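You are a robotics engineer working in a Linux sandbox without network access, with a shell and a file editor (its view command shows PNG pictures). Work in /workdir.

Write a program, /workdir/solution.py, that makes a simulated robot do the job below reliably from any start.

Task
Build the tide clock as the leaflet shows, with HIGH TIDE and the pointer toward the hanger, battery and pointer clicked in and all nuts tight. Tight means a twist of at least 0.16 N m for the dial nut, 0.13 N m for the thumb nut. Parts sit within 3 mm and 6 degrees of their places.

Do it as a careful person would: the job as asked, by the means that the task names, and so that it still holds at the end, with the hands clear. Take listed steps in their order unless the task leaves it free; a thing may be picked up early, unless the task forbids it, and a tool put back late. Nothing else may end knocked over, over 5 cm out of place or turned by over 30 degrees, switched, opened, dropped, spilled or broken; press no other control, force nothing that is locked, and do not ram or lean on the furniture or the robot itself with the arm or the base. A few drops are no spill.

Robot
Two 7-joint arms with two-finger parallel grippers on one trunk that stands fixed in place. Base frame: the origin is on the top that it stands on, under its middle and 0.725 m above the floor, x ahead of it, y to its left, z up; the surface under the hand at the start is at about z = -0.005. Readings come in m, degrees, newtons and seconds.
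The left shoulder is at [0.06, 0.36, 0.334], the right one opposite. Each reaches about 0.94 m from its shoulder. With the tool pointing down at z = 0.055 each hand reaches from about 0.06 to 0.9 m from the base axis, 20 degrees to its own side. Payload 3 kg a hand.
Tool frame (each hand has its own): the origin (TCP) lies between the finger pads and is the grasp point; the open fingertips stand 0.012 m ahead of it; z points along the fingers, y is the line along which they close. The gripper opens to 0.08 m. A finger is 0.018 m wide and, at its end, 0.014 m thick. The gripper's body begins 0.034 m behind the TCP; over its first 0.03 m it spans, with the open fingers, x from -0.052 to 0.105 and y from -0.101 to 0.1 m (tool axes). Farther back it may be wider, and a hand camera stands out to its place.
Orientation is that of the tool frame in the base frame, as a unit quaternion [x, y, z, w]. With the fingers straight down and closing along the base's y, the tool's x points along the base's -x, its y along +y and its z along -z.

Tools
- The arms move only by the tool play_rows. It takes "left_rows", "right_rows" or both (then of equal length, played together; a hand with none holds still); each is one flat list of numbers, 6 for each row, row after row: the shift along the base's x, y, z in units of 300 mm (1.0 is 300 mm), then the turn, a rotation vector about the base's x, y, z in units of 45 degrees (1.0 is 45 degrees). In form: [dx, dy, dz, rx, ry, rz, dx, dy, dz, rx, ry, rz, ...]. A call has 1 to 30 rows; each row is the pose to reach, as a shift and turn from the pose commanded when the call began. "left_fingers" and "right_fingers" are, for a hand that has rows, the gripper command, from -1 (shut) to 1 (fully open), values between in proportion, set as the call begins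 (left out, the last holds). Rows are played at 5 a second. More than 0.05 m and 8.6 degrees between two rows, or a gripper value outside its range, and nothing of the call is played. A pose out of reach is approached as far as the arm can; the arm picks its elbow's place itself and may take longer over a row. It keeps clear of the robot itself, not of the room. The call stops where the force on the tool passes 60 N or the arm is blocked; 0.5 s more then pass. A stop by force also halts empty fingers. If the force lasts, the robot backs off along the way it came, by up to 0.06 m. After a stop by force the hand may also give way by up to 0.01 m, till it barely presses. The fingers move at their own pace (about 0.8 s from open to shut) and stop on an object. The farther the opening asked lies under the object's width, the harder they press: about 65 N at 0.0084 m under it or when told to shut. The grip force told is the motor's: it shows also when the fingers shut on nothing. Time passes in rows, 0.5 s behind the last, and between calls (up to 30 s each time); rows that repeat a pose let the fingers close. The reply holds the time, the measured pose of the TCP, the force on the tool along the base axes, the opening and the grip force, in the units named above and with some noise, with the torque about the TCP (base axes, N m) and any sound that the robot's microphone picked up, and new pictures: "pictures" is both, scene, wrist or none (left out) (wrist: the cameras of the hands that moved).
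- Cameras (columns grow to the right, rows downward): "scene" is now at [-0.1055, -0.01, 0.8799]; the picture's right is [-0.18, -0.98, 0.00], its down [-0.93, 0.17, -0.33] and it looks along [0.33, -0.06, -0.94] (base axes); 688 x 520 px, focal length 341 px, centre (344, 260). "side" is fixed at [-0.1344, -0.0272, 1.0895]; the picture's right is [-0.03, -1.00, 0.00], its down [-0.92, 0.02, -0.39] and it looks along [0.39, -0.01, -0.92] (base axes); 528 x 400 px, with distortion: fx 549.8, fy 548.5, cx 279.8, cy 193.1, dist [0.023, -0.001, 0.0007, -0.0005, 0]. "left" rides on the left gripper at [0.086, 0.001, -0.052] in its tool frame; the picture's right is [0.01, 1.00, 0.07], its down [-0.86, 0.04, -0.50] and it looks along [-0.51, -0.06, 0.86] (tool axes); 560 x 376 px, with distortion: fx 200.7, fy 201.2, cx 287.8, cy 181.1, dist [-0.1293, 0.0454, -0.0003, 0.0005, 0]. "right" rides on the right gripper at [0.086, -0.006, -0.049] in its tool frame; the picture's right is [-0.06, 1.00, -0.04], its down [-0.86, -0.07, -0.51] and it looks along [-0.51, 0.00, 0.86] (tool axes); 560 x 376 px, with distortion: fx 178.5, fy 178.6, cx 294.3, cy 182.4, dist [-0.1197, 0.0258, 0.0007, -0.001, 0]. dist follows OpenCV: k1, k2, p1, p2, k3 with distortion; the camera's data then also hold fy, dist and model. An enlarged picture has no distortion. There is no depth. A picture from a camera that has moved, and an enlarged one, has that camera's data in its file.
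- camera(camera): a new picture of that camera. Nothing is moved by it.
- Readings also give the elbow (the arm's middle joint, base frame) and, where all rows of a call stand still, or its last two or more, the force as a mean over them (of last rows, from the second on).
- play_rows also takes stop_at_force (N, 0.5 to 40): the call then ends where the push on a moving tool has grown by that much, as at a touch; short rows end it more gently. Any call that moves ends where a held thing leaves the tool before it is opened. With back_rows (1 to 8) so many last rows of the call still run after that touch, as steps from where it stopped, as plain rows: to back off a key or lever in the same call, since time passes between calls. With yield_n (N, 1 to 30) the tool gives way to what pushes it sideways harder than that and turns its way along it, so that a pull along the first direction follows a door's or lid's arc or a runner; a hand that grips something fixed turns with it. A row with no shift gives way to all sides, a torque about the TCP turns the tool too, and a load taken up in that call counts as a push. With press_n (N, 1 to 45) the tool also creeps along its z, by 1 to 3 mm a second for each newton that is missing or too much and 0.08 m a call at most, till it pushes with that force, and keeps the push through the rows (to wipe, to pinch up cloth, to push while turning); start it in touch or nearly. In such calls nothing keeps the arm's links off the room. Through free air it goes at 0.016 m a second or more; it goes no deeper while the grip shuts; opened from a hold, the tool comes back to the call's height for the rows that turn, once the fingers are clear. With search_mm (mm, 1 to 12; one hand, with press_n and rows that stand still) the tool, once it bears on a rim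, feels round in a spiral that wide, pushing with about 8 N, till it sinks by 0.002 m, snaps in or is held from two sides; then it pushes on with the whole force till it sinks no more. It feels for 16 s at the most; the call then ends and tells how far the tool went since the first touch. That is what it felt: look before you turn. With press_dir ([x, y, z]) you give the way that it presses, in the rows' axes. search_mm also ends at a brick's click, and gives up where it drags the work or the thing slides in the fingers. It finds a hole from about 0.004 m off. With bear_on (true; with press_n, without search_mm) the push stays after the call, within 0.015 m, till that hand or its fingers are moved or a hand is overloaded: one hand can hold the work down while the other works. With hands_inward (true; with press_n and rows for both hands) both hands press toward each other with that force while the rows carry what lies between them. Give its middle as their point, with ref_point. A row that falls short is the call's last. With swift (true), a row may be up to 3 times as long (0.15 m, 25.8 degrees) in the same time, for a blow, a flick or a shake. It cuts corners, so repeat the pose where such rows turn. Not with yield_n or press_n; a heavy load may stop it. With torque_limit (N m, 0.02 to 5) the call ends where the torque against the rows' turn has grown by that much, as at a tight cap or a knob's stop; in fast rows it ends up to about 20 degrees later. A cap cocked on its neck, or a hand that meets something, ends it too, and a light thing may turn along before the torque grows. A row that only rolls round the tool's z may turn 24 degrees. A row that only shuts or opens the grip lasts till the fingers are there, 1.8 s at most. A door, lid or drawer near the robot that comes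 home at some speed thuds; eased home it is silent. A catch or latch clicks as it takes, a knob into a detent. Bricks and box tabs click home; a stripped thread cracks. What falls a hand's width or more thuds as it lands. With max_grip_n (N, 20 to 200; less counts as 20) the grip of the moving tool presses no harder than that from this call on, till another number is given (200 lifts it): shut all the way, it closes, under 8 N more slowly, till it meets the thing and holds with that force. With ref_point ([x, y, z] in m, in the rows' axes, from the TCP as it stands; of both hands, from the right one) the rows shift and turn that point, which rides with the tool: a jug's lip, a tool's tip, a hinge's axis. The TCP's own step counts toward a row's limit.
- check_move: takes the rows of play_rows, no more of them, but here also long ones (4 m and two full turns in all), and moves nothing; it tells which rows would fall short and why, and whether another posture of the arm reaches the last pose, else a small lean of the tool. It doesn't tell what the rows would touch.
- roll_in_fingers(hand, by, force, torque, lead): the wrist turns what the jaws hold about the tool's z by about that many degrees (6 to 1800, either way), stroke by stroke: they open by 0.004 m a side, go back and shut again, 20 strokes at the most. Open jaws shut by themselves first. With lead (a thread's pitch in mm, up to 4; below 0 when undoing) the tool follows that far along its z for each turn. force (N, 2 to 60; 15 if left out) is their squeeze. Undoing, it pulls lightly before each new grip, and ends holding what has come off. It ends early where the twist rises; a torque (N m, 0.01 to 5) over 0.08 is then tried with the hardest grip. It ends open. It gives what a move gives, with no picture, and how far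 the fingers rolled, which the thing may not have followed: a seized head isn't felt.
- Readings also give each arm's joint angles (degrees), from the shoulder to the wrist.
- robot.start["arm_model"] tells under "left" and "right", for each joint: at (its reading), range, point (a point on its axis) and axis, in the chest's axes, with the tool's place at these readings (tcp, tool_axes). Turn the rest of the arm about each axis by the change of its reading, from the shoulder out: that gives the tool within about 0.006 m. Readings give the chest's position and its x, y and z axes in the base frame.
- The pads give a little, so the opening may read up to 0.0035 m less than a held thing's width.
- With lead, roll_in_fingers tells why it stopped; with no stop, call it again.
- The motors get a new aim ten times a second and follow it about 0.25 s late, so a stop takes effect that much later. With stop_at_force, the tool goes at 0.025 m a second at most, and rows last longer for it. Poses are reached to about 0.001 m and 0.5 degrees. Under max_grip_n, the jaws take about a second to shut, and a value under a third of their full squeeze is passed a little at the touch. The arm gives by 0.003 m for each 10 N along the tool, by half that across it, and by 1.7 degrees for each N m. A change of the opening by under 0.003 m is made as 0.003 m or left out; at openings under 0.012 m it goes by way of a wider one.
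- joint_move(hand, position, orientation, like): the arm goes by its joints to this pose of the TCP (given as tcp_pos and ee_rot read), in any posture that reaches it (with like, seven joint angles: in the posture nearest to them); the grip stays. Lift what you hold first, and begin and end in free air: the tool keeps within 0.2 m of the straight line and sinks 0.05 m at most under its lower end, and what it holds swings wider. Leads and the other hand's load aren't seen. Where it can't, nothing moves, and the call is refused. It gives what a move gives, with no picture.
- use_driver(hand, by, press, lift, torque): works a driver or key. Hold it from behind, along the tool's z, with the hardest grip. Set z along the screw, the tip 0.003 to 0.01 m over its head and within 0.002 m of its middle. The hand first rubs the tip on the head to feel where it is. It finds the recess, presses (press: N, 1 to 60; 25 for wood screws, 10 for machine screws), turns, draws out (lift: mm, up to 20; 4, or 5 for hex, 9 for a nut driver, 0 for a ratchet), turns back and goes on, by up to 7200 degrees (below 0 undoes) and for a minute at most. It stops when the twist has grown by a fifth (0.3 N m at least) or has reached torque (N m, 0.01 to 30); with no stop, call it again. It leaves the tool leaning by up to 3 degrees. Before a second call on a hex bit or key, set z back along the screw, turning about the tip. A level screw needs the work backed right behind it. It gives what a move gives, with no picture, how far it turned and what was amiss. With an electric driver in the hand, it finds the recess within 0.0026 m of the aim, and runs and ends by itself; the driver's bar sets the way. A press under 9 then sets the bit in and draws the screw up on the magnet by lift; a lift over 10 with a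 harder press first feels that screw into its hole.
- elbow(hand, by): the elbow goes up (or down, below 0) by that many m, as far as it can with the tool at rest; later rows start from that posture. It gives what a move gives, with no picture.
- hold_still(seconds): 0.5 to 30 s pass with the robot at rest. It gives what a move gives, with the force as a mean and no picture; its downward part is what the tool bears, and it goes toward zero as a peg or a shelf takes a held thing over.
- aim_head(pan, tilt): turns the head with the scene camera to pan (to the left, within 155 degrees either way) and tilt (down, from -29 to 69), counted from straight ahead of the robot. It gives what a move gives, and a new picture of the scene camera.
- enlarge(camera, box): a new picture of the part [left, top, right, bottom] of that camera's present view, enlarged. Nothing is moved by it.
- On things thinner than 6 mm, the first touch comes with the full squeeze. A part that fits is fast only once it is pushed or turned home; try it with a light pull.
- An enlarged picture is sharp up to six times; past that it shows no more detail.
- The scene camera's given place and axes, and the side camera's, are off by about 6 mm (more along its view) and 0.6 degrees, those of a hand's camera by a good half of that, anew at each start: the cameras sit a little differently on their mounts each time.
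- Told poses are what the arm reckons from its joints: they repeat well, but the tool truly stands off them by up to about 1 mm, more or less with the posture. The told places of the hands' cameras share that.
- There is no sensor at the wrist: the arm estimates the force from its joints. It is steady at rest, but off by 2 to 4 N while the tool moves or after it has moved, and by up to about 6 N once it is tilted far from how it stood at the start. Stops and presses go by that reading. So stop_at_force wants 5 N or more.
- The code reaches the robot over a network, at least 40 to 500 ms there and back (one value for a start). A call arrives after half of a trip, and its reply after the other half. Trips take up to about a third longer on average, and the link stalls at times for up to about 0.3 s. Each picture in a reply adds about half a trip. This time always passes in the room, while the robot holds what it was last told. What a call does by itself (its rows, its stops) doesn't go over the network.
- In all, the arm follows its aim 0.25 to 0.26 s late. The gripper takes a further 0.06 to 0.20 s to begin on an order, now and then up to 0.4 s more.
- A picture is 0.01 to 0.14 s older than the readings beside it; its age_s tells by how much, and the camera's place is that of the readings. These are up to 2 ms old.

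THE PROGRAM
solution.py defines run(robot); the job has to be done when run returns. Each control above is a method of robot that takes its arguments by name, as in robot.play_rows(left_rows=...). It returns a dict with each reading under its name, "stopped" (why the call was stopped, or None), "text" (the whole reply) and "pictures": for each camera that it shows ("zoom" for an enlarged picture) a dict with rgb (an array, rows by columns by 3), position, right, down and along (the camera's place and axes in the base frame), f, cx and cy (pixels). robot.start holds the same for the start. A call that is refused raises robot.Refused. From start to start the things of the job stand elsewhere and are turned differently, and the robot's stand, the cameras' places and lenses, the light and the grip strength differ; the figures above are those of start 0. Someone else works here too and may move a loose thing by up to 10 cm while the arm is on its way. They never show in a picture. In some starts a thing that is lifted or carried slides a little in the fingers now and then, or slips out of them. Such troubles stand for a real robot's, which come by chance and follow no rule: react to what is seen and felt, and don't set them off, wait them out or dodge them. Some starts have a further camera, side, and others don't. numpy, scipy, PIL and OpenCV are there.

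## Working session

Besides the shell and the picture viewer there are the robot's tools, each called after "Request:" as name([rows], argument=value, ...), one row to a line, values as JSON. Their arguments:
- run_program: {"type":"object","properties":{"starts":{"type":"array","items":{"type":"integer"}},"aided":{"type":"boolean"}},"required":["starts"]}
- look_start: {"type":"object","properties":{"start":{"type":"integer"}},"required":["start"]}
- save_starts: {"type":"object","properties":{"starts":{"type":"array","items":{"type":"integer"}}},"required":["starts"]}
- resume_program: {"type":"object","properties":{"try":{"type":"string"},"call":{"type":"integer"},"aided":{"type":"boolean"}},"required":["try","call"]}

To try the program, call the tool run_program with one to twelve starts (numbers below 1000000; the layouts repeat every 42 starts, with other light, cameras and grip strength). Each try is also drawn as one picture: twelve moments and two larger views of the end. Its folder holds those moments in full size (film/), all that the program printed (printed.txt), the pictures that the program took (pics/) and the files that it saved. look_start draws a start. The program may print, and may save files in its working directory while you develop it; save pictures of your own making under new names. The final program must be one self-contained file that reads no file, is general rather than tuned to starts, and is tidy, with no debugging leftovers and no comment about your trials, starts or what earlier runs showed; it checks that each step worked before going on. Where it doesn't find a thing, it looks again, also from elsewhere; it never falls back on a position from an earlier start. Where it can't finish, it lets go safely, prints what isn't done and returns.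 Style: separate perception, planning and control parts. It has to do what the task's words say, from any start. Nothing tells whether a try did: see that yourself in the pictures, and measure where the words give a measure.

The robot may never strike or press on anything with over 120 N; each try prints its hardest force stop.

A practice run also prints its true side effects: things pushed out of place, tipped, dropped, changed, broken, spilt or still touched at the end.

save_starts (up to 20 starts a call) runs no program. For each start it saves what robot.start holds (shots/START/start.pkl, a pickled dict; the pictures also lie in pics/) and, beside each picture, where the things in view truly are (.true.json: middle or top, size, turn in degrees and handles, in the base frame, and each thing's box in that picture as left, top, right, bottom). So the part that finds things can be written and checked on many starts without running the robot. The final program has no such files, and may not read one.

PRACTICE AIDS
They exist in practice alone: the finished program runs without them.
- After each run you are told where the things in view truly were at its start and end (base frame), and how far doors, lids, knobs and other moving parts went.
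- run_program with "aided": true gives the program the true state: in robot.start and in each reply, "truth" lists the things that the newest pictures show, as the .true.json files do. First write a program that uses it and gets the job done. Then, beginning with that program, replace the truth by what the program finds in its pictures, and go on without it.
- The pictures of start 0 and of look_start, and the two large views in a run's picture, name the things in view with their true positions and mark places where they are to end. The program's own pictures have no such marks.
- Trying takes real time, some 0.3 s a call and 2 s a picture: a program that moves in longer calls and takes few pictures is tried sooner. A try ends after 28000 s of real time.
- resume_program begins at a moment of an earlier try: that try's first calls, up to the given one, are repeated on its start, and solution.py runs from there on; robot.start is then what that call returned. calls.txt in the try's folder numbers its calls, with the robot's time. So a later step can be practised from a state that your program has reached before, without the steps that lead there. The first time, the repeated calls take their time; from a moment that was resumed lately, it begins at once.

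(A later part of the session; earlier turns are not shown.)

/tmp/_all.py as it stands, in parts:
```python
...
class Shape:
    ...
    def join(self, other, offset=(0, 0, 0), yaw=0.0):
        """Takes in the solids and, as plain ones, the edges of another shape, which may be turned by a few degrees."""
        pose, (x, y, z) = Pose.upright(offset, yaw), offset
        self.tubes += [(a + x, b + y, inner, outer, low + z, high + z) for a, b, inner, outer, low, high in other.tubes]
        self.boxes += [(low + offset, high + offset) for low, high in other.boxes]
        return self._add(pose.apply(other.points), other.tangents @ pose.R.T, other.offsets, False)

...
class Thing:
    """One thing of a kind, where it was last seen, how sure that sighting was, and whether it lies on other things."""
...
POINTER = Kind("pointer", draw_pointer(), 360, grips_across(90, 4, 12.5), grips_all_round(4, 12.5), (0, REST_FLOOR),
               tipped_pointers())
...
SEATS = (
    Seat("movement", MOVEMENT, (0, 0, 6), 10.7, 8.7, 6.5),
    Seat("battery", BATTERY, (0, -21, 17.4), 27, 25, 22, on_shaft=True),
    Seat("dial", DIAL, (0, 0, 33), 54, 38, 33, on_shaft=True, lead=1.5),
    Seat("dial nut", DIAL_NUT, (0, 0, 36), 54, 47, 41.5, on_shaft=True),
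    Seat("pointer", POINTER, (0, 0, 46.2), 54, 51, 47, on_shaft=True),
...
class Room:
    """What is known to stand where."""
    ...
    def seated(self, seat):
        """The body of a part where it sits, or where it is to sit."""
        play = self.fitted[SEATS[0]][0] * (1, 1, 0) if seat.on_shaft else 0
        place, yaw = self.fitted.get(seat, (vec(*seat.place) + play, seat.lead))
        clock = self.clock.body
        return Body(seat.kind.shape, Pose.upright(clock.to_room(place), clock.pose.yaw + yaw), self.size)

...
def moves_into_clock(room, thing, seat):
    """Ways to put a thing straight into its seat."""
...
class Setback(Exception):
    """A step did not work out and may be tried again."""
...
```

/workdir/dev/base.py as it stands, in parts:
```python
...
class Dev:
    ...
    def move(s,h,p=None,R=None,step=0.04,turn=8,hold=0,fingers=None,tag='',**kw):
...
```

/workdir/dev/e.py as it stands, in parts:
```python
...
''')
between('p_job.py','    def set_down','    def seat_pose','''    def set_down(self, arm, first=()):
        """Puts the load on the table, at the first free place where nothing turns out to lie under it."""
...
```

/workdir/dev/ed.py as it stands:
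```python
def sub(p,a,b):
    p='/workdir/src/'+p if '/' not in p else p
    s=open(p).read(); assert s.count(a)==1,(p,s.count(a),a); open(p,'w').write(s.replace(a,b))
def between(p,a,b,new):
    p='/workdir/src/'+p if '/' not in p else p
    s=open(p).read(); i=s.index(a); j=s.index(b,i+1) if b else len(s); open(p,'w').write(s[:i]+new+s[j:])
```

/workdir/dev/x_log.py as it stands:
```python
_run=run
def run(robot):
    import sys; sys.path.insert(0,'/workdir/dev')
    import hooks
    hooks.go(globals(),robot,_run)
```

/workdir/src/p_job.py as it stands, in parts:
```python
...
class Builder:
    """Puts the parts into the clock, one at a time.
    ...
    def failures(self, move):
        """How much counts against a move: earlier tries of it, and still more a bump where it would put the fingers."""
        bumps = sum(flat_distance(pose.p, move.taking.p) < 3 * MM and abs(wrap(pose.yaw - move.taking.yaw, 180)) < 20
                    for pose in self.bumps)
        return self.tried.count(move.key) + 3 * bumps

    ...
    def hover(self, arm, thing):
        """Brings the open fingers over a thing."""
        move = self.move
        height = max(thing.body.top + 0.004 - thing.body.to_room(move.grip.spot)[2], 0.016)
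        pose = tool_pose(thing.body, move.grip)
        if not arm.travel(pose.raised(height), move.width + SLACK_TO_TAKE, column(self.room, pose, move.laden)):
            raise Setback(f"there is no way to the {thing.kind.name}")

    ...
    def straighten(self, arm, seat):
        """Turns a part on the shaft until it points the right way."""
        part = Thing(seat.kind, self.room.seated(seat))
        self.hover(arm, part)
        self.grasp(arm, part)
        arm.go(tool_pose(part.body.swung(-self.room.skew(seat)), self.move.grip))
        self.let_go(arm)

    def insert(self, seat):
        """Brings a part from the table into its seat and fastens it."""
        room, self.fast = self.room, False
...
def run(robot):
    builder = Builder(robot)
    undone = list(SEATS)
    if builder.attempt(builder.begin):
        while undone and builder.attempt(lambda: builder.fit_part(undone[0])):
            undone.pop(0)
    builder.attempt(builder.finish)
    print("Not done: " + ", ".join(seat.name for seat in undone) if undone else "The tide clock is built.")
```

```bash
cd /workdir; cat src/c_models.py
```

```text
ORIGIN = Pose(np.zeros(3))
SIDES = (-1, 1)
STUD_X = 69.0


def draw_case(rim=("warm", 33)):
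    """The case; rim is the colour and the height of whatever lies uppermost on its rim."""
    shape = Shape().tube(55.8, 78, 0, 33).tube(55.8, 80, 0, 31).tube(0, 80, 0, 6).box((-12, 78, 0), (12, 122, 6.5))
    shape.circle(80, 31, 72).circle(55.8, 33, 72)
    shape.circle(3.6, 6.7, 12, (0, 110), telling=True).line((-11, 122, 6.7), (11, 122, 6.7), 6, telling=True)
    for a in SIDES:
        stud = (a * STUD_X, 0)
        shape.rod((*stud, 36), (*stud, 64), 2.95, 14, telling=True).circle(2.05, 66, 10, stud).tube(0, 2.6, 33, 65.5, stud)
        shape.line((a * 12, 82, 6.7), (a * 12, 121, 6.7), 12, telling=True)
        for b, edge in itertools.product(SIDES, (29.5, 32.5)):
            shape.line((a * 17, b * edge - 4, 10.7), (a * 28.5, b * edge - 4, 10.7), 3)
            shape.line((a * edge, b * 17 - 4, 10.7), (a * edge, b * 28.5 - 4, 10.7), 3)
    return (shape.paint(rim[0], around(60, rim[1]), around(76, rim[1])).paint("table", around(100, 15, 16))
            .paint("not table", around(35, 33)).paint("brass", lattice((-8, 8), (98, 107, 117), 6.7))
            .paint("not table", lattice((-8, 8), (98, 107, 117), 6.7)))


def draw_movement():
    shape = Shape().box((-28.3, -32.3, 0), (28.3, 24.3, 10.4))
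    shape.tube(0, 7.8, 0, 26.3).rod((0, 0, 12), (0, 0, 25), 8.1, 6).circle(8.1, 26.3, 24)
    shape.tube(0, 3.7, 0, 37.2).rod((0, 0, 27), (0, 0, 37), 4, 10, telling=True).circle(4, 26.4, 16, telling=True)
    shape.tube(0, 1.7, 0, 47).rod((0, 0, 39), (0, 0, 47), 2, 8, telling=True).circle(2, 38.5, 12, telling=True)
    for a in SIDES:
        for z in (0.3, 10.5):
            shape.line((a * 28.6, -31, z), (a * 28.6, 23, z), 14).line((-27, a * 28.6 - 4, z), (27, a * 28.6 - 4, z), 14)
        shape.box((a * 26, -26.8, 10), (a * 28.3, -15.2, 19.9))
        for x in (25.8, 28.5):
            shape.line((a * x, -26, 20), (a * x, -16, 20), 6)
        for b in SIDES:
            shape.line((a * 26.2, b * 6 - 21, 20), (a * 27.8, b * 6 - 21, 20), 2)
            shape.box((a * 14, b * 7.4 - 21, 10), (a * 20, b * 10.3 - 21, 18))
    return (shape.paint("dark", around(21, 10)).paint("table", around(50, 5, 16))
            .paint("dark", lattice((-23, 23), (-29, 21), 10))
            .paint("not dark", lattice((-35, 35), (-8, 12), 5), lattice((-16, 16), (-40, 31), 5))
            .paint("brass", around(3, 31, 8)).paint("bright", lattice((-27, 27), (-24, -21, -18), 19.5)))


def draw_battery():
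    shape = Shape().barrel(7, -24.8, 24.8, 7).rod((-24, 0, 7), (24, 0, 7), 7, 24)
    for x in (-25, 11, 25):
        shape.hoop(7, (x, 0, 7), 28)
    return (shape.paint("blue", around(3.5, 7, 6)).paint("table", around(34, 7))
            .paint("blue", lattice((-21, -14, -7, 6), (-4, 4), 7)).paint("not blue", lattice((-32, 19), (-3, 3), 7))
            .paint("not table", lattice((17, 20), (-3, 0, 3), 7)))


def draw_standing_battery(up):
    """The battery as it stands on an end, with its metal end up or, for -1, down."""
    shape = Shape().tube(0, 6.8, 0, 49.8).rod((0, 0, 1), (0, 0, 49), 7, 24)
    for z in (0.5, 25 + 11 * up, 50):
        shape.circle(7, z, 28)
    return (shape.paint("blue", around(3.5, 25, 6)).paint("table", around(34, 25))
            .paint("blue", lattice((-3, 3), (-3, 3), 25 + up * vec(-21, -7, 6))))


def draw_dial():
    shape = Shape().tube(60, 63, 0, 12).tube(4.2, 63, 0, 3)
    shape.circle(63, 12, 72).circle(60, 12, 72).circle(63, 0, 36).circle(4.2, 3, 16)
    for a in SIDES:
        shape.line((a * 7, 0, 3), (a * 46, 0, 3), 14, telling=True)
    half = lattice((-36, -24, 24, 36), (3, 16, 21), 3)
    return (shape.paint("pale", around(30, 6), around(55, 9)).paint("table", around(74, 6, 16))
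            .paint("cream", half).paint("sky", half * (1, -1, 1)))


def draw_nut(radius, face, height, hole, colour):
    shape = Shape().tube(hole, radius - 0.5, 0, height - 0.5).rod((0, 0, 1), (0, 0, height - 1.5), radius, 8)
    shape.circle(face, height, 36).circle(hole, height, 24).circle(radius, 0.3, 24)
    return shape.paint(colour, around((hole + face) / 2, height)).paint("table", around(radius + 7, height / 2, 16))


def draw_tipped_nut(radius, face, height, hole, colour):
    """A nut that lies on its side, along x."""
    half, z = height / 2, 0.93 * radius
    shape = Shape().barrel(radius, 0.2 - half, half - 0.2, z).rod((1 - half, 0, z), (half - 1, 0, z), radius, 8)
    for a in SIDES:
        shape.hoop(face, (a * half, 0, z), 36).hoop(hole, (a * half, 0, z), 16)
    return shape.paint(colour, around(half - 1, z + 2)).paint("table", around(radius + 7, z, 16))


def draw_blade(lie):
    """The edges of the pointer, with its drawing placed at a pose."""
    outline = [(-3, -18, 3, -18, 4)]
    for a in SIDES:
        outline += [(a * 3, 8, a * 3, 35.7, 10), (a * 3, 35.7, 0, 52, 6), (a * 2.7, -7, a * 4, -18, 4)]
    shape = Shape().rod(lie.apply(UP), lie.apply(6 * UP), 6.5, 8).ball(6.5, lie.apply(6.9 * UP)[2], 32)
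    for (x, y, to_x, to_y, count), z in itertools.product(outline, (0.1, 1.7)):
        shape.line(lie.apply((x, y, z)), lie.apply((to_x, to_y, z)), count)
    return (shape.paint("dark", around(3.5, 5, 6)).paint("not dark", around(14, 5, 16))
            .paint("dark", lie.apply(lattice(0, (-14, 14, 22, 30, 38), 1)))
            .paint("not dark", lattice((-7, 7), (20, 30, 40), 1) + lie.p * (1, 0, 0.4), lie.apply(lattice(0, (-26, -34), 1))))


def draw_pointer():
    shape = draw_blade(ORIGIN).circle(6.5, 0.2, 24).tube(0, 6.2, 0, 8).tube(0, 5, 0, 10.5).tube(0, 2, 0, 12.7)
    return shape.box((-2.7, -17.7, 0.2), (2.7, 36, 1.5)).box((-0.3, 36, 0.2), (0.3, 50, 1.5))


def draw_tipped_pointer(side):
    """The pointer as it lies on its tip and the side of its hub, with its cap toward +x or -x."""
    shape = draw_blade(Pose(vec(-6.9 * side, 0, 6.3), turn((-6.5, 0, 0)) @ turn((0, 90 * side, 0))))
    shape.hoop(6.5, (-6.7 * side, 0, 6.3), 24).barrel(6.5, -6.7 * side, 3 * side, 6.3)
    return shape.box((-6.7 * side, -17.7, 3), (-5.4 * side, 36, 5))


def draw_upturned_pointer(roll):
    """The pointer as it lies on its tip and its cap, rolled about its length by an angle."""
    R = turn((-6.5 + 6.5 * math.cos(math.radians(roll)), 0, 0)) @ turn((0, roll, 0))
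    lie = Pose(6.2 * UP - 6.9 * R[:, 2], R)
    shape = draw_blade(lie).tube(0, 3.5, 0, 7)
    for radius in (2, 6.5):
        corners = lie.apply(around(radius, 0, 16))
        for a, b in zip(corners, np.roll(corners, 1, axis=0)):
            shape.line(a, b, 1, telling=radius == 2)
    return shape


def draw_ring():
    shape = Shape().tube(58.2, 77.8, 11, 18.9).tube(56.1, 79.8, 11, 16.8).tube(64, 79.8, 0, 16.8)
    shape.circle(79.9, 16.8, 72).circle(78, 19, 36).circle(79.9, 0, 36)
    shape.circle(56, 16.9, 72).circle(58, 19, 36).circle(56, 11, 36)
    for a in SIDES:
        shape.circle(3.4, 19, 16, (a * STUD_X, 0), telling=True)
    return (shape.paint("brass", around(59, 18), around(76, 18)).paint("table", around(92, 10, 16))
            .paint("table", around(44, 15)).paint("not brass", lattice((-STUD_X, STUD_X), (-1, 1), 19)))


def draw_rest():
    """The little cradle in which the battery or the pointer may lie, along x."""
    shape = Shape().box((-14, -12, 0), (14, 12, 6))
    for a in SIDES:
        shape.box((-14, a * 6.7, 6), (14, a * 12, 9))
        shape.line((a * 14, -6, 6), (a * 14, 6, 6), 8).line((a * 14, -11, 0.3), (a * 14, 11, 0.3), 10)
        for y, z in ((12, 0.3), (12, 9), (6.7, 9)):
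            shape.line((-13, a * y, z), (13, a * y, z), 10)
    return (shape.paint("wood", around(9, 8)).paint("table", around(25, 4, 16))
            .paint("wood", lattice((-11, 0, 11), (-9.5, 9.5), 9)).paint("table", lattice((-10, 0, 10), (-19, 19), 4)))


def draw_leaflet():
    """A board that leans back along +y."""
    shape = Shape()
    corners = [(-210, -96, 2), (210, -96, 2), (210, 92, 265), (-210, 92, 265)]
    for a, b in zip(corners, corners[1:] + corners[:1]):
        shape.line(a, b, 40)
    for share in np.arange(1, 21) / 20:
        shape.box((-209, 188 * share - 94, 0), (209, 97, 263 * share))
    xs = np.linspace(-195, 195, 9)
    return (shape.paint("not table", lattice(xs, -88, 12), lattice((-195, 195), -70, 38))
            .paint("table", lattice(xs, -110, 0)).paint("table", lattice((-226, 226), (-85, -70), 20)))


def draw_post():
    """The post that carries the head."""
    return Shape().tube(0, 50, -15, 55).box((-65, -24, 92), (66, 24, 124)).tube(0, 28, 0, 380, (-20, 0))


def draw_trunk():
    """The post and the feet of the arms, as far as they hide the table."""
    shape = draw_post().box((0, -34, 88), (76, 34, 122))
    for a in SIDES:
        shape.box((-100, a * 270, 0), (80, a * 450, 50))
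        shape.tube(0, 72, 0, 140, (60, a * 360)).tube(0, 58, 0, 380, (60, a * 360))
    return shape


def draw_plates():
    """The thin plates on which the arms stand."""
    return Shape().box((-100, 270, -15), (160, 450, 0)).box((-100, -270, -15), (160, -450, 0))


def draw_column():
    """The room round an arm's foot and shoulder that the robot keeps its hands out of."""
    shape = Shape().tube(0, 97, -15, 95).tube(0, 81, 0, 146).tube(0, 66, 0, 400)
    for y in (-86, -43, 43, 86):
        shape.tube(0, 54, 290, 390, (0, y))
    return shape


def draw_walls(depth, width):
    """The walls behind and beside a table, about the table's middle."""
    shape = Shape().box((depth / 2, -2000, -100), (2000, 2000, 2000))
    for a in SIDES:
        shape.box((-2000, a * (width / 2 + 140), -100), (2000, a * 2000, 2000))
    return shape


@lru_cache(maxsize=None)
def draw_fingers(opening):
    """The fingers in the tool frame, at an opening in whole millimetres."""
    shape, half = Shape(), opening / 2
    for a in SIDES:
        shape.box((-9, a * half, -9), (9, a * (half + 14), 12))
        shape.box((-10, a * (half + 6), -21), (10, a * (half + 22), -9))
        shape.box((-10.5, a * (half + 12), -34), (10.5, a * (half + 31), -21))
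    return shape


def draw_palm():
    """The gripper's body with its camera, in the tool frame."""
    return (Shape().box((-22, -102, -100), (22, 102, -34)).box((-32, -102, -100), (32, 102, -60))
            .box((-53, -45, -110), (-22, 45, -50)).box((22, -24, -100), (110, 24, -42)))


@dataclass(frozen=True)
class Grip:
    """A way to hold a part, in its drawing: the spot between the fingertips, the width there, and the tool's turn.

    The fingers stand aside from that spot along their width, and open by slack to leave the part.
    With a part that has tipped over, the hand pitches on by righting before it lets go, so that the part comes onto its feet.
    """
    spot: tuple
    width: float
    yaw: float
    cost: float = 0.0
    slack: float = 6.5
    pitch: float = 0.0
    righting: float = 0.0
    aside: float = 0.0


def grips_all_round(tips, width):
    return [Grip((0, 0, tips), width, yaw) for yaw in range(0, 360, 15)]


def grips_on_wall(radius, tips, width):
    """Grips across a round wall; those far from the studs are best."""
    return [Grip((*(radius * heading(angle))[:2], tips), width, angle + 90 * a, 0.6 * abs(heading(angle)[0]))
            for angle in range(0, 360, 15) for a in SIDES]


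@dataclass(eq=False)
class Kind:
    """A kind of thing. It looks the same after a turn by symmetry (0 if it is round), and lies at one of the heights.

    The grips are fit for putting it into the clock, the spare grips only for moving it about the table.
    The tipped kinds are the other ways in which it may come to lie after a fall.
    """
    name: str
    shape: Shape
    symmetry: float
    grips: list = field(default_factory=list)
    spare_grips: list = field(default_factory=list)
    heights: tuple = (0,)
    tipped: list = field(default_factory=list)


def grips_across(yaw, tips, width, **options):
    return [Grip((0, 0, tips), width, yaw + half_turn, **options) for half_turn in (0, 180)]


def grip_to_right(side, depth, width):
    """The grip that stands up a part which lies with its top toward x = side; the pads reach a depth past its middle."""
    return Grip((-side * depth, 0, 1.5), width, 90 - 90 * side, pitch=-10, righting=60, aside=14.5)


def nut_kind(name, drawing, tips, width):
    radius, _, height, *_ = drawing
    grips = [grip_to_right(side, height / 2 - 0.8, width) for side in SIDES] + grips_across(90, 4, height, cost=2.0)
    for pitch, righting in ((0, 50), (20, -45), (42, -60)):
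        grips += grips_across(0, radius - 4.5, width, cost=0.5, pitch=pitch, righting=righting)
    tipped = Kind(name, draw_tipped_nut(*drawing), 180, spare_grips=grips)
    return Kind(name, draw_nut(*drawing), 0, grips_all_round(tips, width), tipped=[tipped])


def standing_batteries():
    grips = [Grip((0, 0, 28), 14, yaw, cost, pitch=pitch, righting=righting)
             for yaw in range(0, 360, 30) for cost, pitch, righting in ((0, -21, 72), (0.5, 0, 55), (0.5, 35, -60))]
    return [Kind("battery", draw_standing_battery(up), 0, spare_grips=grips) for up in SIDES]


def tipped_pointers():
    plain, over_the_tip = grips_across(90, 3, 12.5, cost=3.0), Grip((0, 0, 3.5), 12.5, 90, pitch=48, righting=-90)
    return [*(Kind("pointer", draw_tipped_pointer(side), 360, [], [grip_to_right(side, 2.9, 12.5), *plain]) for side in SIDES),
            *(Kind("pointer", draw_upturned_pointer(roll), 360, [], [over_the_tip, *plain]) for roll in (135, 180, 225))]


@dataclass(eq=False)
class Thing:
    """One thing of a kind, where it was last seen, how sure that sighting was, and whether it lies on other things."""
    kind: Kind
    body: Body
    score: float = 1.0
    perched: bool = False

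    @property
    def lie(self):
        """The kind that tells how the thing looks and is held, the way it lies now."""
        return next((kind for kind in self.kind.tipped if kind.shape is self.body.shape), self.kind)

    def cradles(self, other):
        """Whether this is the rest, and another thing lies in it."""
        return self.kind is REST and (np.abs(self.body.to_drawing(other.body.edges)[:, :2]) < (11, 9)).all(axis=1).any()


@dataclass(eq=False)
class Seat:
    """Where a part belongs, in the case's drawing.

    On its way down its foot may first meet something at the height entry. Below the height inside it has found
    its way in, and it comes to rest at about landing, from where it is pressed or screwed home.
    A part on the shaft follows the movement's play in the case. It is put in turned by lead, if a nut will drag it back.
    """
    name: str
    kind: Kind
    place: tuple
    entry: float
    inside: float
    landing: float
    on_shaft: bool = False
    lead: float = 0.0


REST_FLOOR = 6.0
CASE = Kind("case", draw_case(), 360)
RING = Kind("ring", draw_ring(), 180, grips_on_wall(67.5, 4.5, 25.5))
DIAL = Kind("dial", draw_dial(), 360, grips_on_wall(61.5, 5, 4))
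MOVEMENT = Kind("movement", draw_movement(), 360, grips_all_round(28, 8))
BATTERY = Kind("battery", draw_battery(), 360, [Grip((18.8 * a, 0, 4), 14, yaw, slack=4) for a in SIDES for yaw in (0, 180)],
               [Grip((0, 0, 4), 50 if yaw % 180 else 14, yaw) for yaw in range(0, 360, 90)]
               + [Grip((17 * a, 0, 4), 14, yaw, cost=0.4) for a in SIDES for yaw in (0, 180)], (0, REST_FLOOR),
               standing_batteries())
POINTER = Kind("pointer", draw_pointer(), 360, grips_across(90, 4, 12.5), grips_all_round(4, 12.5), (0, REST_FLOOR),
               tipped_pointers())
THUMB_NUT = nut_kind("thumb nut", (10.3, 9.8, 13, 3.25, "brass"), 6, 20)
DIAL_NUT = nut_kind("dial nut", (9.2, 8.45, 8.5, 4.28, "steel"), 2.5, 17.5)
REST = Kind("rest", draw_rest(), 180)
NUTS = (DIAL_NUT, THUMB_NUT)
KINDS = (RING, DIAL, MOVEMENT, BATTERY, POINTER, THUMB_NUT, DIAL_NUT, REST)

SEATS = (
    Seat("movement", MOVEMENT, (0, 0, 6), 10.7, 8.7, 6.5),
    Seat("battery", BATTERY, (0, -21, 17.4), 27, 25, 22, on_shaft=True),
    Seat("dial", DIAL, (0, 0, 33), 54, 38, 33, on_shaft=True, lead=1.5),
    Seat("dial nut", DIAL_NUT, (0, 0, 36), 54, 47, 41.5, on_shaft=True),
    Seat("pointer", POINTER, (0, 0, 46.2), 54, 51, 47, on_shaft=True),
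    Seat("ring", RING, (0, 0, 34), 66, 39, 34),
    Seat("first thumb nut", THUMB_NUT, (STUD_X, 0, 53), 66, 64.5, 58.5),
    Seat("second thumb nut", THUMB_NUT, (-STUD_X, 0, 53), 66, 64.5, 58.5),
)
RIM_HEIGHT, PLAY = 33.0, 1.2
LEAFLET = draw_leaflet()
TABLE_SIZE = (0.83, 1.25)
NOMINAL_LEVEL = -0.005
PALM = draw_palm()
POST, TRUNK, PLATES = (Body(draw(), ORIGIN) for draw in (draw_post, draw_trunk, draw_plates))
SHOULDERS = {"left": vec(0.06, 0.36, 0.334), "right": vec(0.06, -0.36, 0.334)}
COLUMNS = {hand: Body(draw_column(), Pose(SHOULDERS[hand]).at_height(0)) for hand in HANDS}
```

```bash
cd /workdir; cat src/e_spot.py src/f_perch.py
```

```text
# ======================================================================================
# Perception: finding things by their colours
# ======================================================================================

def tones(rgb):
    """Redness, blueness and brightness, as logarithms so that light and colour cast only add to them."""
    log = np.log(rgb + 8.0)
    return np.stack([log[..., 0] - log[..., 1], log[..., 2] - log[..., 1], log.mean(axis=-1)], axis=-1)


def tint_gap(samples, tone):
    return np.linalg.norm((samples - tone)[..., :2], axis=-1)


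def main_tone(samples, seed=None):
    """The commonest tone among samples, or the commonest near a seed."""
    tone = np.median(samples, axis=0) if seed is None else seed
    for reach in (0.15, 0.08, 0.05) if seed is None else (0.08, 0.05):
        near = tint_gap(samples, tone) < reach
        if near.mean() > 0.08:
            tone = np.median(samples[near], axis=0)
    return tone


@dataclass
class Table:
    """The table top, with x pointing at the wall behind it."""
    pose: Pose
    depth: float
    width: float

    def covers(self, points, margin=0.0):
        local = np.abs(self.pose.local(points))
        return (local[..., 0] < self.depth / 2 - margin) & (local[..., 1] < self.width / 2 - margin)

    def places(self, spacing):
        xs, ys = (np.arange(-side / 2, side / 2, spacing) for side in (self.depth, self.width))
        return self.pose.apply(lattice(xs, ys, 0))


def find_table(view, level):
    """The rectangle of the even colour that lies before the robot."""
    xs, ys = np.arange(-0.45, 1.15, 0.005), np.arange(-1.0, 1.0, 0.005)
    plane = lattice(xs, ys, level).reshape(len(xs), len(ys), 3)
    pixels = view.project(plane)
    seen = tones(cv2.GaussianBlur(view.sample(pixels), (0, 0), 0.8))
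    middle = (np.abs(plane[..., 0] - 0.3) < 0.2) & (np.abs(plane[..., 1]) < 0.3)
    tone = main_tone(seen[middle])
    outlines = []
    for tolerance in (0.085, 0.06, 0.04):
        mask = (tint_gap(seen, tone) < tolerance) & (np.abs(seen[..., 2] - tone[2]) < 0.7) & view.shows(pixels)
        mask = cv2.morphologyEx(mask.astype(np.uint8), cv2.MORPH_OPEN, np.ones((3, 3)))
        labels = cv2.connectedComponents(mask, connectivity=4)[1]
        top = (np.bincount(labels[middle], minlength=labels.max() + 1) > 50)[labels] & (labels > 0)
        centre, sides, angle = cv2.minAreaRect(plane[top][:, :2].astype(np.float32))
        depth, width = sides if abs(wrap(angle, 180)) < 45 else sides[::-1]
        yaw = wrap(angle, 90)
        if depth > width:
            depth, width, yaw = width, depth, wrap(yaw + 90, 180)
        outlines.append(Table(Pose.upright((*centre, level), yaw), depth, width))
    return min(outlines, key=lambda table: math.dist((table.depth, table.width), TABLE_SIZE))


def rising(value, edge, width):
    return np.clip((value - edge) / width + 0.5, 0, 1)


def backdrop(seen, tone):
    """The table's tone all over a picture, following slow changes of the light."""
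    small = seen[::4, ::4] - tone.astype(np.float32)
    bare = ((tint_gap(small, 0) < 0.08) & (np.abs(small[..., 2]) < 0.7)).astype(np.float32)
    local = cv2.GaussianBlur(small * bare[..., None], (0, 0), 12) / (cv2.GaussianBlur(bare, (0, 0), 12)[..., None] + 0.03)
    return cv2.resize(local, seen.shape[1::-1]) + tone.astype(np.float32)


def silhouette(view, body):
    """The pixels that a body covers."""
    mask = np.zeros(view.rgb.shape[:2], np.uint8)
    for chunk in body.shape.chunks:
        corners = body.to_room(chunk)
        if view.pose.local(corners)[:, 2].min() > 0.01:
            cv2.fillConvexPoly(mask, cv2.convexHull(view.project(corners).round().astype(np.int32)), 1)
    return mask


def bare_plates(view, seen):
    """The pixels that show the plates under the arms, which count as table."""
    places = lattice(np.arange(0, 0.16, 0.004), np.arange(-0.5, 0.5, 0.004), 0)
    places = places[(PLATES.distance(places - UP * 0.007) < -0.004) & view.sees(places, [TRUNK])]
    if len(places) < 20:
        return np.zeros(seen.shape[:2], bool)
    samples = tones(view.sample(view.project(places)))
    tone = np.median(samples[samples[:, 2] <= np.median(samples[:, 2])], axis=0)
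    spread = int(0.024 * view.pixels_per_metre(places).mean())
    near = cv2.dilate(silhouette(view, PLATES), np.ones((spread, spread), np.uint8)) > 0
    return near & (tint_gap(seen, tone) < 0.12) & (seen[..., 2] < tone[2] + 0.35)


class Colours:
    """How far each pixel of a view is of each named colour, judged against the table's tone."""

    def __init__(self, view, tone, screens):
        self.view = view
        seen = tones(view.smooth)
        red, blue, light = np.moveaxis(seen - backdrop(seen, tone), -1, 0) * ~bare_plates(view, seen)
        black = rising(-light, 0.95, 0.3)
        glare = rising(view.smooth[..., :2].min(axis=-1), 232, 20) * rising(light, 0.25, 0.2)
        thing = np.max([rising(np.hypot(red, blue), 0.09, 0.08), black, glare], axis=0)
        grey = thing * rising(blue, 0.03, 0.1) * rising(-red, -0.38, 0.1) * rising(red, -0.22, 0.1)
        pale = thing * rising(light, 0.2, 0.2) * rising(blue, -0.03, 0.1) * rising(-red, -0.36, 0.1)
        warm = rising(red, 0.27, 0.12)
        brass = np.maximum(rising(red, 0.1, 0.1) * rising(-blue, 0.12, 0.15) * rising(light, -0.6, 0.4), glare)
        self.maps = {
            "table": 1 - thing, "warm": warm, "pale": pale, "brass": brass, "wood": np.maximum(warm, brass),
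            "blue": rising(-red, 0.1, 0.12) * rising(blue, 0.18, 0.12),
            "dark": np.maximum(grey * rising(-light, -0.4, 0.5), black), "bright": rising(light, 0.3, 0.6),
            "cream": pale * rising(red - blue, -0.07, 0.12), "sky": pale * rising(blue - red, 0.07, 0.12),
            "steel": np.maximum(grey * rising(light, -0.3, 0.3), glare),
        }
        self.hidden = np.pad(np.zeros(red[2:, 2:].shape, np.uint8), 1, constant_values=1)
        self.screens = []
        for body in (*view.screens, *screens):
            self.hide(body)

    def hide(self, body):
        """Leaves out the pixels that a known body covers."""
        if body not in self.view.screens:
            self.screens.append(body)
        self.hidden |= silhouette(self.view, body)

    def match(self, paints, places, yaw, size):
        """How well the paints of a shape agree with the picture at each place, from 0 to 1."""
        rows, columns = self.view.rgb.shape[:2]
        product, in_sight = 1.0, 0.0
        for colour, points in paints:
            pixels = self.view.project(places[:, None] + points @ turn((0, 0, yaw)).T * (size * MM))
            pixels = np.clip(pixels + 0.5, 0, (columns - 1, rows - 1)).astype(int)
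            index = pixels[..., 1] * columns + pixels[..., 0]
            share, clear = self.maps[colour.removeprefix("not ")].ravel()[index], self.hidden.ravel()[index] == 0
            share = 1 - share if colour.startswith("not ") else share
            product = product * (((share * clear).sum(axis=1) + 0.01) / (clear.sum(axis=1) + 0.03) * 0.98 + 0.02)
            in_sight = in_sight + clear.mean(axis=1) / len(paints)
        return product ** (1 / len(paints)) * rising(in_sight, 0.45, 0.5)

    def peaks(self, shape, places, size, count):
        """The places where a shape may lie, whichever way it is turned."""
        places = places[self.match(shape.paints[:1], places, 0, size) > 0.35]
        scores = self.match(shape.paints[:2], places, 0, size)
        for _ in range(count):
            if not len(places) or scores.max() < 0.45:
                return
            near = np.linalg.norm(places - places[scores.argmax()], axis=1) < np.clip(shape.radius * MM, 0.016, 0.03)
            yield places[near & (scores > 0.95 * scores.max())].mean(axis=0)
            scores[near] = 0


def confirm(kind, colours, rough, turns):
    """A sighting of a thing, made exact by its edges, from a rough guess at its body."""
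    view = colours.view
    body = search(rough, view, 4 * MM, turns, colours.screens, cells=6)
    found = fit(body, [view], freedom(yaw=5 * (len(turns) > 1)), colours.screens, SIGHT_REACH)
    agreement = colours.match(body.shape.paints, found.body.pose.p[None], found.body.pose.yaw, body.size)[0]
    return Thing(kind, found.body, agreement * math.sqrt(found.score()))


def guesses(lie, colours, place, size):
    """Bodies near a place that agree with the colours, each with the turns that its edges still have to choose among."""
    shape, places = lie.shape, patch(place, 9.6 * MM, 1.6 * MM)
    yaws, turns = np.arange(0, max(lie.symmetry, 1), 3), range(-6, 7, 3)
    if len(shape.paints) == 2:
        yaws, turns = yaws[:1], yaws[::3]
    scores = np.array([colours.match(shape.paints, places, yaw, size) for yaw in yaws])
    top = scores.max()
    while scores.max() >= 0.75 * top:
        best_yaw = yaws[scores.max(axis=1).argmax()]
        aside = wrap(yaws - best_yaw, lie.symmetry or 360)
        turned, placed = np.nonzero((scores >= 0.97 * scores.max()) & (np.abs(aside) < 20)[:, None])
        scores[np.abs(aside) < 70] = -1
        rough = Body(shape, Pose.upright(places[placed].mean(axis=0), best_yaw + aside[turned].mean()), size)
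        for height in lie.heights:
            yield colours.view.slide(rough, place[2] + height * size * MM), turns


def spot(kind, lies, colours, places, size, count=3):
    """Sightings of a kind of thing among some places on the table, lying in any of some ways."""
    places, seen = places[colours.view.shows(colours.view.project(places))], []
    for place in colours.peaks(kind.shape, places, size, count):
        options, ray = [], place - colours.view.pose.p
        for lie in lies:
            taller = (lie.shape.paint_height - kind.shape.paint_height) * size * MM
            options += guesses(lie, colours, place + ray * (1, 1, 0) * taller / ray[2], size)
        seen.append(surest((confirm(kind, colours, *guess) for guess in options), 0))
    return seen


def surest(things, least=0.5):
    return max((thing for thing in things if thing.score >= least), key=lambda thing: thing.score, default=None)


def triangulate(thing, level, from_above, from_aside, screens):
    """The body of a thing that was found in one view, made exact with a second one; None if that shows it gone."""
    heights = [thing.body.pose.p[2]] if thing.perched else level + vec(*thing.lie.heights) * thing.body.size * MM
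    bodies = [from_above.slide(thing.body, z) for z in heights]
    body = best_fit(bodies, [from_above, from_aside], freedom(z=1 * MM, yaw=3 * bool(thing.lie.symmetry)), screens).body
    check = fit(body, [from_aside], freedom(xy=0.3 * MM, z=0.7 * MM), screens, reach=(0.5,))
    return body if check.score() > 0.35 or len(check.trust) < 25 else None


def slides(body, tool):
    """Bodies as which a held one may hang after it has slid or swung between the fingers."""
    across, closing = tool.R.T[:2]
    for drop, angle in itertools.product((0, 3, 6), (0, -3, 3, -7, 7, -11, 11)):
        yield body.swung(angle, tool.p, closing).shifted(-UP * drop * MM)
    for axis, angle in itertools.product((across, UP), (-2.5, 2.5, -5, 5, -8, 8)):
        yield body.swung(angle, tool.p, axis)


def fit_camera(sightings, views, level, doubt):
    """Fits a body that stands at a level, give or take doubt, together with the error of the camera that saw it.

    The sightings are the body as it seemed to stand in the first views. Gives None if a view disagrees.
    """
    rows = [np.c_[np.eye(3), -view.told.R] for view, _ in zip(views, sightings)] + [np.diag([0, 0, 3, 0.3, 0.3, 0.2])]
    goals = [body.pose.p for body in sightings] + [vec(0, 0, 3 * level, 0, 0, 0)]
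    x, y, _, *shift = np.linalg.lstsq(np.vstack(rows), np.concatenate(goals), rcond=None)[0]
    body = sightings[0].at(Pose(vec(x, y, level), sightings[0].pose.R))
    found = fit(body, views, freedom(z=doubt, yaw=3, size=0.02), reach=(5, 3, 2, 1.2, 0.7, 0.4),
                camera=(np.r_[shift, NO_ERROR[3:]], LIKELY_ERROR))
    worst = min(fit(found.body, [view], freedom(xy=0.2 * MM), reach=(0.6,)).score() for view in views)
    return found if worst > 0.45 else None


def find_leaflet(colours, table):
    """The leaflet, which stands near the middle of the table's far edge."""
    places = table.pose.apply(lattice(table.depth / 2 - np.arange(0.05, 0.24, 0.008), np.arange(-0.3, 0.3, 0.008), 0))
    trials = [(colours.match(LEAFLET.paints, places, yaw, size), yaw, size)
              for yaw in table.pose.yaw - 90 + np.arange(-12, 13, 2) for size in (0.92, 0.96, 1.0, 1.04, 1.08)]
    scores, yaw, size = max(trials, key=lambda trial: trial[0].max())
    rough = Body(LEAFLET, Pose.upright(places[scores.argmax()], yaw), size)
    return fit(rough, [colours.view], freedom(yaw=3, size=0.03), reach=(8, 5, 3)).body


# ======================================================================================
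# Perception: finding a part that has fallen onto other things
# ======================================================================================

ANY_LEAN = np.vstack([np.zeros(3), *(around(8 * k, 0, 6 * k) for k in range(1, 5))])
LEANS = {DIAL: ANY_LEAN, RING: ANY_LEAN, MOVEMENT: ANY_LEAN,
         BATTERY: lattice(0, range(-32, 33, 8), 0), POINTER: lattice(range(-16, 25, 8), 0, 0)}
HOPS = np.diag([3 * MM, 3 * MM, 4 * MM, 4, 4, 0, 0])[:5]


class Ground:
    """A map of how high the table and the things on it stand."""

    def __init__(self, level, bodies):
        heights = np.full((1000, 1000), level, np.float32)
        chunks = [body.to_room(chunk) for body in bodies for chunk in body.shape.chunks]
        for corners in sorted(chunks, key=lambda corners: corners[:, 2].max()):
            cv2.fillConvexPoly(heights, cv2.convexHull(self.cells(corners)), corners[:, 2].max())
        self.heights = cv2.dilate(heights, np.ones((2, 2), np.uint8))

    @staticmethod
    def cells(points):
        return np.clip((points[..., :2] + 1) * 500, 0, 999).astype(np.int32)

    def bear(self, sole, places):
        """Some places, each at the height where the points of a sole round it first touch."""
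        cells = self.cells(places[:, None] + sole)
        return np.c_[places[:, :2], (self.heights[cells[..., 1], cells[..., 0]] - sole[:, 2]).max(axis=1)]


def sole_of(shape, size):
    """Points all over the underside of a shape, in metres."""
    points = lattice(np.arange(-80, 81, 4), np.arange(-80, 81, 4), (1, 12))
    return (points[shape.distance(points, 1) < 0] - UP) * size * MM


def perches(lie, places, ground, size):
    """The orientations in which a thing may come to rest at some places, each with the points where it then stands.

    A wide, round part may also have slid down the side of what would bear it.
    """
    sole, wide = sole_of(lie.shape, size), lie in (DIAL, RING)
    sinkings = lattice(0, 0, (0, 7, 14, 21) if wide else 0) * MM
    for yaw in [0] if wide else np.arange(0, max(lie.symmetry, 1), 10):
        turns = [turn((0, 0, yaw)) @ turn(lean) for lean in LEANS.get(lie, ANY_LEAN[:1])]
        points = np.array([ground.bear(sole @ R.T, places) for R in turns])
        stable = points[..., 2] < points[..., 2].min(axis=0) + (10 if wide else 1.5) * MM
        yield from ((R, (at[low] - sinkings[:, None]).reshape(-1, 3)) for R, at, low in zip(turns, points, stable) if low.any())


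def spun(body, colours):
    """A body turned about its own axis to where its colours and its edges agree best with a picture."""
    paints = [paint for paint in body.shape.paints if "table" not in paint[0]]

    def agreement(turned):
        tilted = [(colour, points @ turned.pose.R.T) for colour, points in paints]
        return colours.match(tilted, body.pose.p[None], 0, body.size)[0] * support(turned, colours.view)[0]

    return max((body.swung(angle, axis=body.pose.R[:, 2]) for angle in range(0, 360, 2)), key=agreement)


def rough_perches(kind, colours, views, ground, size, place, span):
    """The likeliest bodies of a thing that lies anyhow within a span of a place."""
    blur = np.clip(kind.shape.radius / 20, 1.5, 3) * MM
    places = ground.bear(sole_of(kind.shape, size), patch(place, span, 1.3 * blur))
    likeness = np.max([colours.match(kind.shape.paints[:1], places - UP * sunk * kind.shape.radius * MM, 0, size)
                       for sunk in (0, 0.2, 0.4)], axis=0)
    places, trials = places[likeness > max(0.5, np.sort(likeness)[-2000:][0] - 1e-3)], []
    for lie in (kind, *kind.tipped) if len(places) else ():
        for R, points in perches(lie, places, ground, size):
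            body = Body(lie.shape, Pose(points[len(points) // 2], R), size)
            evidence = sum(support(body, view, points - body.pose.p, blur) for view in views)
            trials.append((evidence.max(), body.at(Pose(points[evidence.argmax()], R))))
    return [body for _, body in sorted(trials, key=lambda trial: -trial[0])[:20]]


def spot_perched(kind, colours, from_aside, ground, likely, place, span):
    """The best sighting, in two views, of a thing that lies as a likely body or else anyhow within a span of a place."""
    views, free = [colours.view, from_aside], freedom(z=5 * MM, tilt=1.5 if kind in NUTS else 5, yaw=5)

    def best_of(bodies):
        return max((fit(body, views, free, reach=reach) for body in bodies for reach in (SIGHT_REACH, (4, *SIGHT_REACH))),
                   key=Fit.share)

    found = best_of([likely, *rough_perches(kind, colours, views, ground, likely.size, place, span)])
    for _ in range(2):
        body = spun(found.body, colours) if kind.symmetry else found.body
        found = best_of([body, *(body.nudged(side * hop) for hop in HOPS for side in SIDES)])
    likeness = colours.match(found.body.shape.paints[:1], found.body.pose.p[None], 0, likely.size)[0]
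    return Thing(kind, found.body, found.score() * min(1.0, 0.5 + likeness), perched=True)
```

```bash
cd /workdir/dev; cat x_once.py; sed -n 60,117p hooks.py | cut -c1-220
```

```text
TRIES_PER_STEP=4
    def hook(owner,name,mode):
        f=owner[name] if isinstance(owner,dict) else getattr(owner,name)
        def w(*a,**k):
            i=len(fits)
            if mode=='step': L('>>',name,*[getattr(x,'name',None) or getattr(getattr(x,'kind',None),'name','') for x in a[1:]],getattr(getattr(a[0],'seat',0),'name',''),'real%.0f'%(time.time()-t0))
            if name=='fit_part':
                B=a[0]; G['BUILDER']=B
                class Pk(pickle.Pickler):
                    def persistent_id(s,o): return ids.get(id(o))
                ids={id(o):k for k,o in consts().items()}; Pk(open('state_%d.pkl'%N[0],'wb')).dump((B,a[1]))
            r=None
            try: r=f(*a,**k); return r
            finally:
                F=fits[i:]
                if name=='inspect': F=[x for x in F if kindname(x[0].body)!='case']
                if name=='tell_lie': F=F[-1:]
                if mode=='fits':
                    for x,v,_,b0 in F: L(' ',name,show(x.body),'d',f3(x.body.pose.p-b0.pose.p),'sc%.2f n%d'%(x.score(),len(x.trust)),err(x.body,v[-1].n))
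                    save(name,F)
                if name=='find_again':
                    th=a[2]; L(' ',name,r,show(th.body),'sc%.2f'%th.score,err(th.body,a[3].n)); save(name,[x for x in F if x[0].body is th.body] or F[-1:])
                if name=='gather':
                    for th in a[0].room.things: L('  seen',show(th.body),'sc%.2f'%th.score,err(th.body))
                if name=='calibrate':
                    L('  calib',a[1].hand,f3(a[1].camera.error[:3]),np.round(a[1].camera.error[3:],2),'size%.4f level%.1f'%(a[0].room.size,a[0].room.level*1e3),['%.2f'%x[0].score() for x in F[-8:]],err(a[0].room.clock.bo
                if name=='choose' and r: m=r[0]; L('  move',m.hand,'clock' if m.into_clock else 'table',np.round(m.grip.spot,1),m.grip.yaw,'pitch',m.grip.pitch,'cost%.2f'%m.cost)
                if name in('gauge_nut','watch_turning','tighten','push_home'): L('  =',name,r if r is None or isinstance(r,(bool,np.bool_)) else '%.2f'%(r*(1e3 if name=='gauge_nut' else 1)))
                if name=='run_down': L('  = run_stroke',r,'gap %.2f'%(a[0].room.gap(a[0].seat)*1e3))
                if name=='lower_into' and a[1].load: L('  landed at %.2f'%a[0].room.clock.body.to_drawing(a[1].carried.pose.p)[2],'off',f3(a[1].carried.pose.p-a[0].room.seated(a[2]).pose.p))
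                if name=='fit_part': del fits[:]
        if isinstance(owner,dict): owner[name]=w
        else: setattr(owner,name,w)
    proxy=Proxy()
    def consts():
        C={'robot':proxy}
        for k,o in G.items():
            if isinstance(o,type) and o.__module__==G['Pose'].__module__: C[k]=o
        for k in (G['CASE'],*G['KINDS']): C['kind '+k.name]=k; C['shape '+k.name]=k.shape
        for k in G['KINDS']:
            for i,l in enumerate(k.tipped): C['lie%d '%i+k.name]=l.shape
        for s in G['SEATS']: C['seat '+s.name]=s
        return C
    def restore(path):
        C=consts()
        class U(pickle.Unpickler):
            def persistent_load(s,k): return C[k]
        N[0]=int(path.split('_')[-1][:-4]); return U(open(path,'rb')).load()
    G['restore']=restore
    for n in('track_clock','line_up','inspect','watch_turning','gauge_nut','tell_lie'): hook(G['Lookout'],n,'fits')
    hook(G,'triangulate','fits')
    for n in('find_again','gather'): hook(G['Lookout'],n,'')
    for n in('survey','search_table','calibrate','study'): hook(G['Lookout'],n,'step')
    for n in('fit_part','choose','take','set_down','bring_over','lower_into','press_in','push_home','straighten','free_hands'):
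        if hasattr(G['Builder'],n): hook(G['Builder'],n,'step')
    for n in('run','run_down','tighten'): hook(G['Screwing'],n,'step')
    try: main(proxy)
    except Exception: L(traceback.format_exc()); P(traceback.format_exc()[-250:])
    L('END real%.0f'%(time.time()-t0)); pickle.dump(TR,open('truth.pkl','wb'))
```

```bash
cd /workdir/dev; cat > e1.py <<'EOF'
from ed import *
sub('p_job.py','''        part = Thing(seat.kind, self.room.seated(seat))
        self.hover(arm, part)
''','''        part = Thing(seat.kind, self.room.seated(seat))
        moves = [move for move in moves_into_clock(self.room, part, seat) if move.hand == arm.hand]
        if not moves:
            raise Setback(f"the {arm.hand} hand cannot get at the {seat.name} to straighten it")
        self.move = min(moves, key=lambda move: move.cost + self.failures(move))
        self.tried.append(self.move.key)
        self.hover(arm, part)
''')
sub('p_job.py','''    undone = list(SEATS)
''','''    undone = [*SEATS, *(seat for seat in SEATS if seat.kind is POINTER)]  # later steps may turn the pointer
''')
sub('p_job.py','''    print("Not done: " + ", ".join(seat.name for seat in undone) if undone else "The tide clock is built.")''',
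'''    print("Not done: " + ", ".join(seat.name for seat in SEATS if seat in undone) if undone else "The tide clock is built.")''')
EOF
python e1.py; cat > x_skew.py <<'EOF'
_fp=Builder.fit_part
_done=[]
def _fit_part(self,seat):
    _fp(self,seat)
    for trigger,victim,angle in ((SEATS[2],SEATS[2],0),(SEATS[7],SEATS[4],13)):
        if seat is trigger and trigger not in _done and angle:
            _done.append(trigger)
            place,yaw=self.room.fitted[victim]
            arm=self.arms[self.move.hand]
            old=Room.skew; Room.skew=lambda s,seat: angle
            self.straighten(arm,victim)
            Room.skew=old
Builder.fit_part=_fit_part
EOF
cd ..; python build.py dev/x_skew.py dev/x_log.py; awk 'length>130' src/*.py
```

```text
(no output)
```

Request:
run_program(starts=[127,128], aided=true)

```text
start 127: the program ran to its end; ended at 1766 s after 1266 calls; force stops 0; side effects: none; picture: runs/055_start127/film.png
truly, at the start (base frame, m): wooden clock case middle [0.336, -0.109, 0.025], turned -65.0 degrees; clock movement middle [0.11, -0.049, 0.016], turned -39.0 degrees; tide dial middle [0.473, -0.287, -0.003], turned 37.0 degrees; porthole ring middle [0.262, 0.061, 0.0], turned 138.0 degrees; clock battery middle [0.256, -0.462, -0.003], turned 102.0 degrees; dial nut middle [0.163, -0.251, -0.005], turned 60.0 degrees; clock pointer middle [0.09, 0.152, -0.003], turned 39.0 degrees; thumb nut middle [0.139, -0.126, -0.003], turned 118.0 degrees; thumb nut middle [0.191, -0.192, -0.003], turned -118.0 degrees; leaflet middle [0.539, 0.052, 0.131], turned -56.0 degrees
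truly, at the end (base frame, m): wooden clock case middle [0.327, -0.109, 0.025], turned -109.0 degrees; clock movement middle [0.302, -0.1, 0.022], turned -109.0 degrees; tide dial middle [0.307, -0.101, 0.031], turned -108.0 degrees; porthole ring middle [0.306, -0.101, 0.036], turned 71.0 degrees; clock battery middle [0.285, -0.094, 0.017], turned -109.0 degrees; dial nut middle [0.306, -0.101, 0.033], turned 71.0 degrees; clock pointer middle [0.323, -0.107, 0.046], turned -108.0 degrees; thumb nut middle [0.33, -0.032, 0.053], turned -91.0 degrees; thumb nut middle [0.283, -0.17, 0.053], turned 13.0 degrees
[268] Setback: the right hand did not get through: stopped in row 12 (right hand): the held thing left the tool; the commanded pose is now the measured one
[501] Setback: the dial nut cannot be taken so that it fits
[1266] The tide clock is built.

start 128: the program ran to its end; ended at 1114 s after 922 calls; force stops 0; side effects: none; picture: runs/055_start128/film.png
truly, at the start (base frame, m): wooden clock case middle [0.404, -0.071, 0.024], turned -134.0 degrees; clock movement middle [0.309, 0.097, 0.016], turned -59.0 degrees; tide dial middle [0.352, 0.239, -0.002], turned -94.0 degrees; porthole ring middle [0.431, -0.289, 0.001], turned 33.0 degrees; clock battery middle [0.165, 0.15, -0.001], turned -54.0 degrees; dial nut middle [0.309, -0.362, -0.004], turned -18.0 degrees; clock pointer middle [0.255, -0.187, -0.002], turned -139.0 degrees; thumb nut middle [0.249, 0.019, -0.002], turned -95.0 degrees; thumb nut middle [0.208, -0.102, -0.002], turned -155.0 degrees; leaflet middle [0.643, 0.037, 0.13], turned -82.0 degrees
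truly, at the end (base frame, m): wooden clock case middle [0.406, -0.141, 0.024], turned -40.0 degrees; clock movement middle [0.39, -0.16, 0.022], turned -40.0 degrees; tide dial middle [0.392, -0.157, 0.03], turned -39.0 degrees; porthole ring middle [0.391, -0.157, 0.035], turned 140.0 degrees; clock battery middle [0.379, -0.172, 0.017], turned -40.0 degrees; dial nut middle [0.392, -0.157, 0.032], turned -57.0 degrees; clock pointer middle [0.403, -0.144, 0.043], turned -41.0 degrees; thumb nut middle [0.444, -0.2, 0.05], turned -104.0 degrees; thumb nut middle [0.341, -0.113, 0.05], turned -103.0 degrees
[922] The tide clock is built.
```

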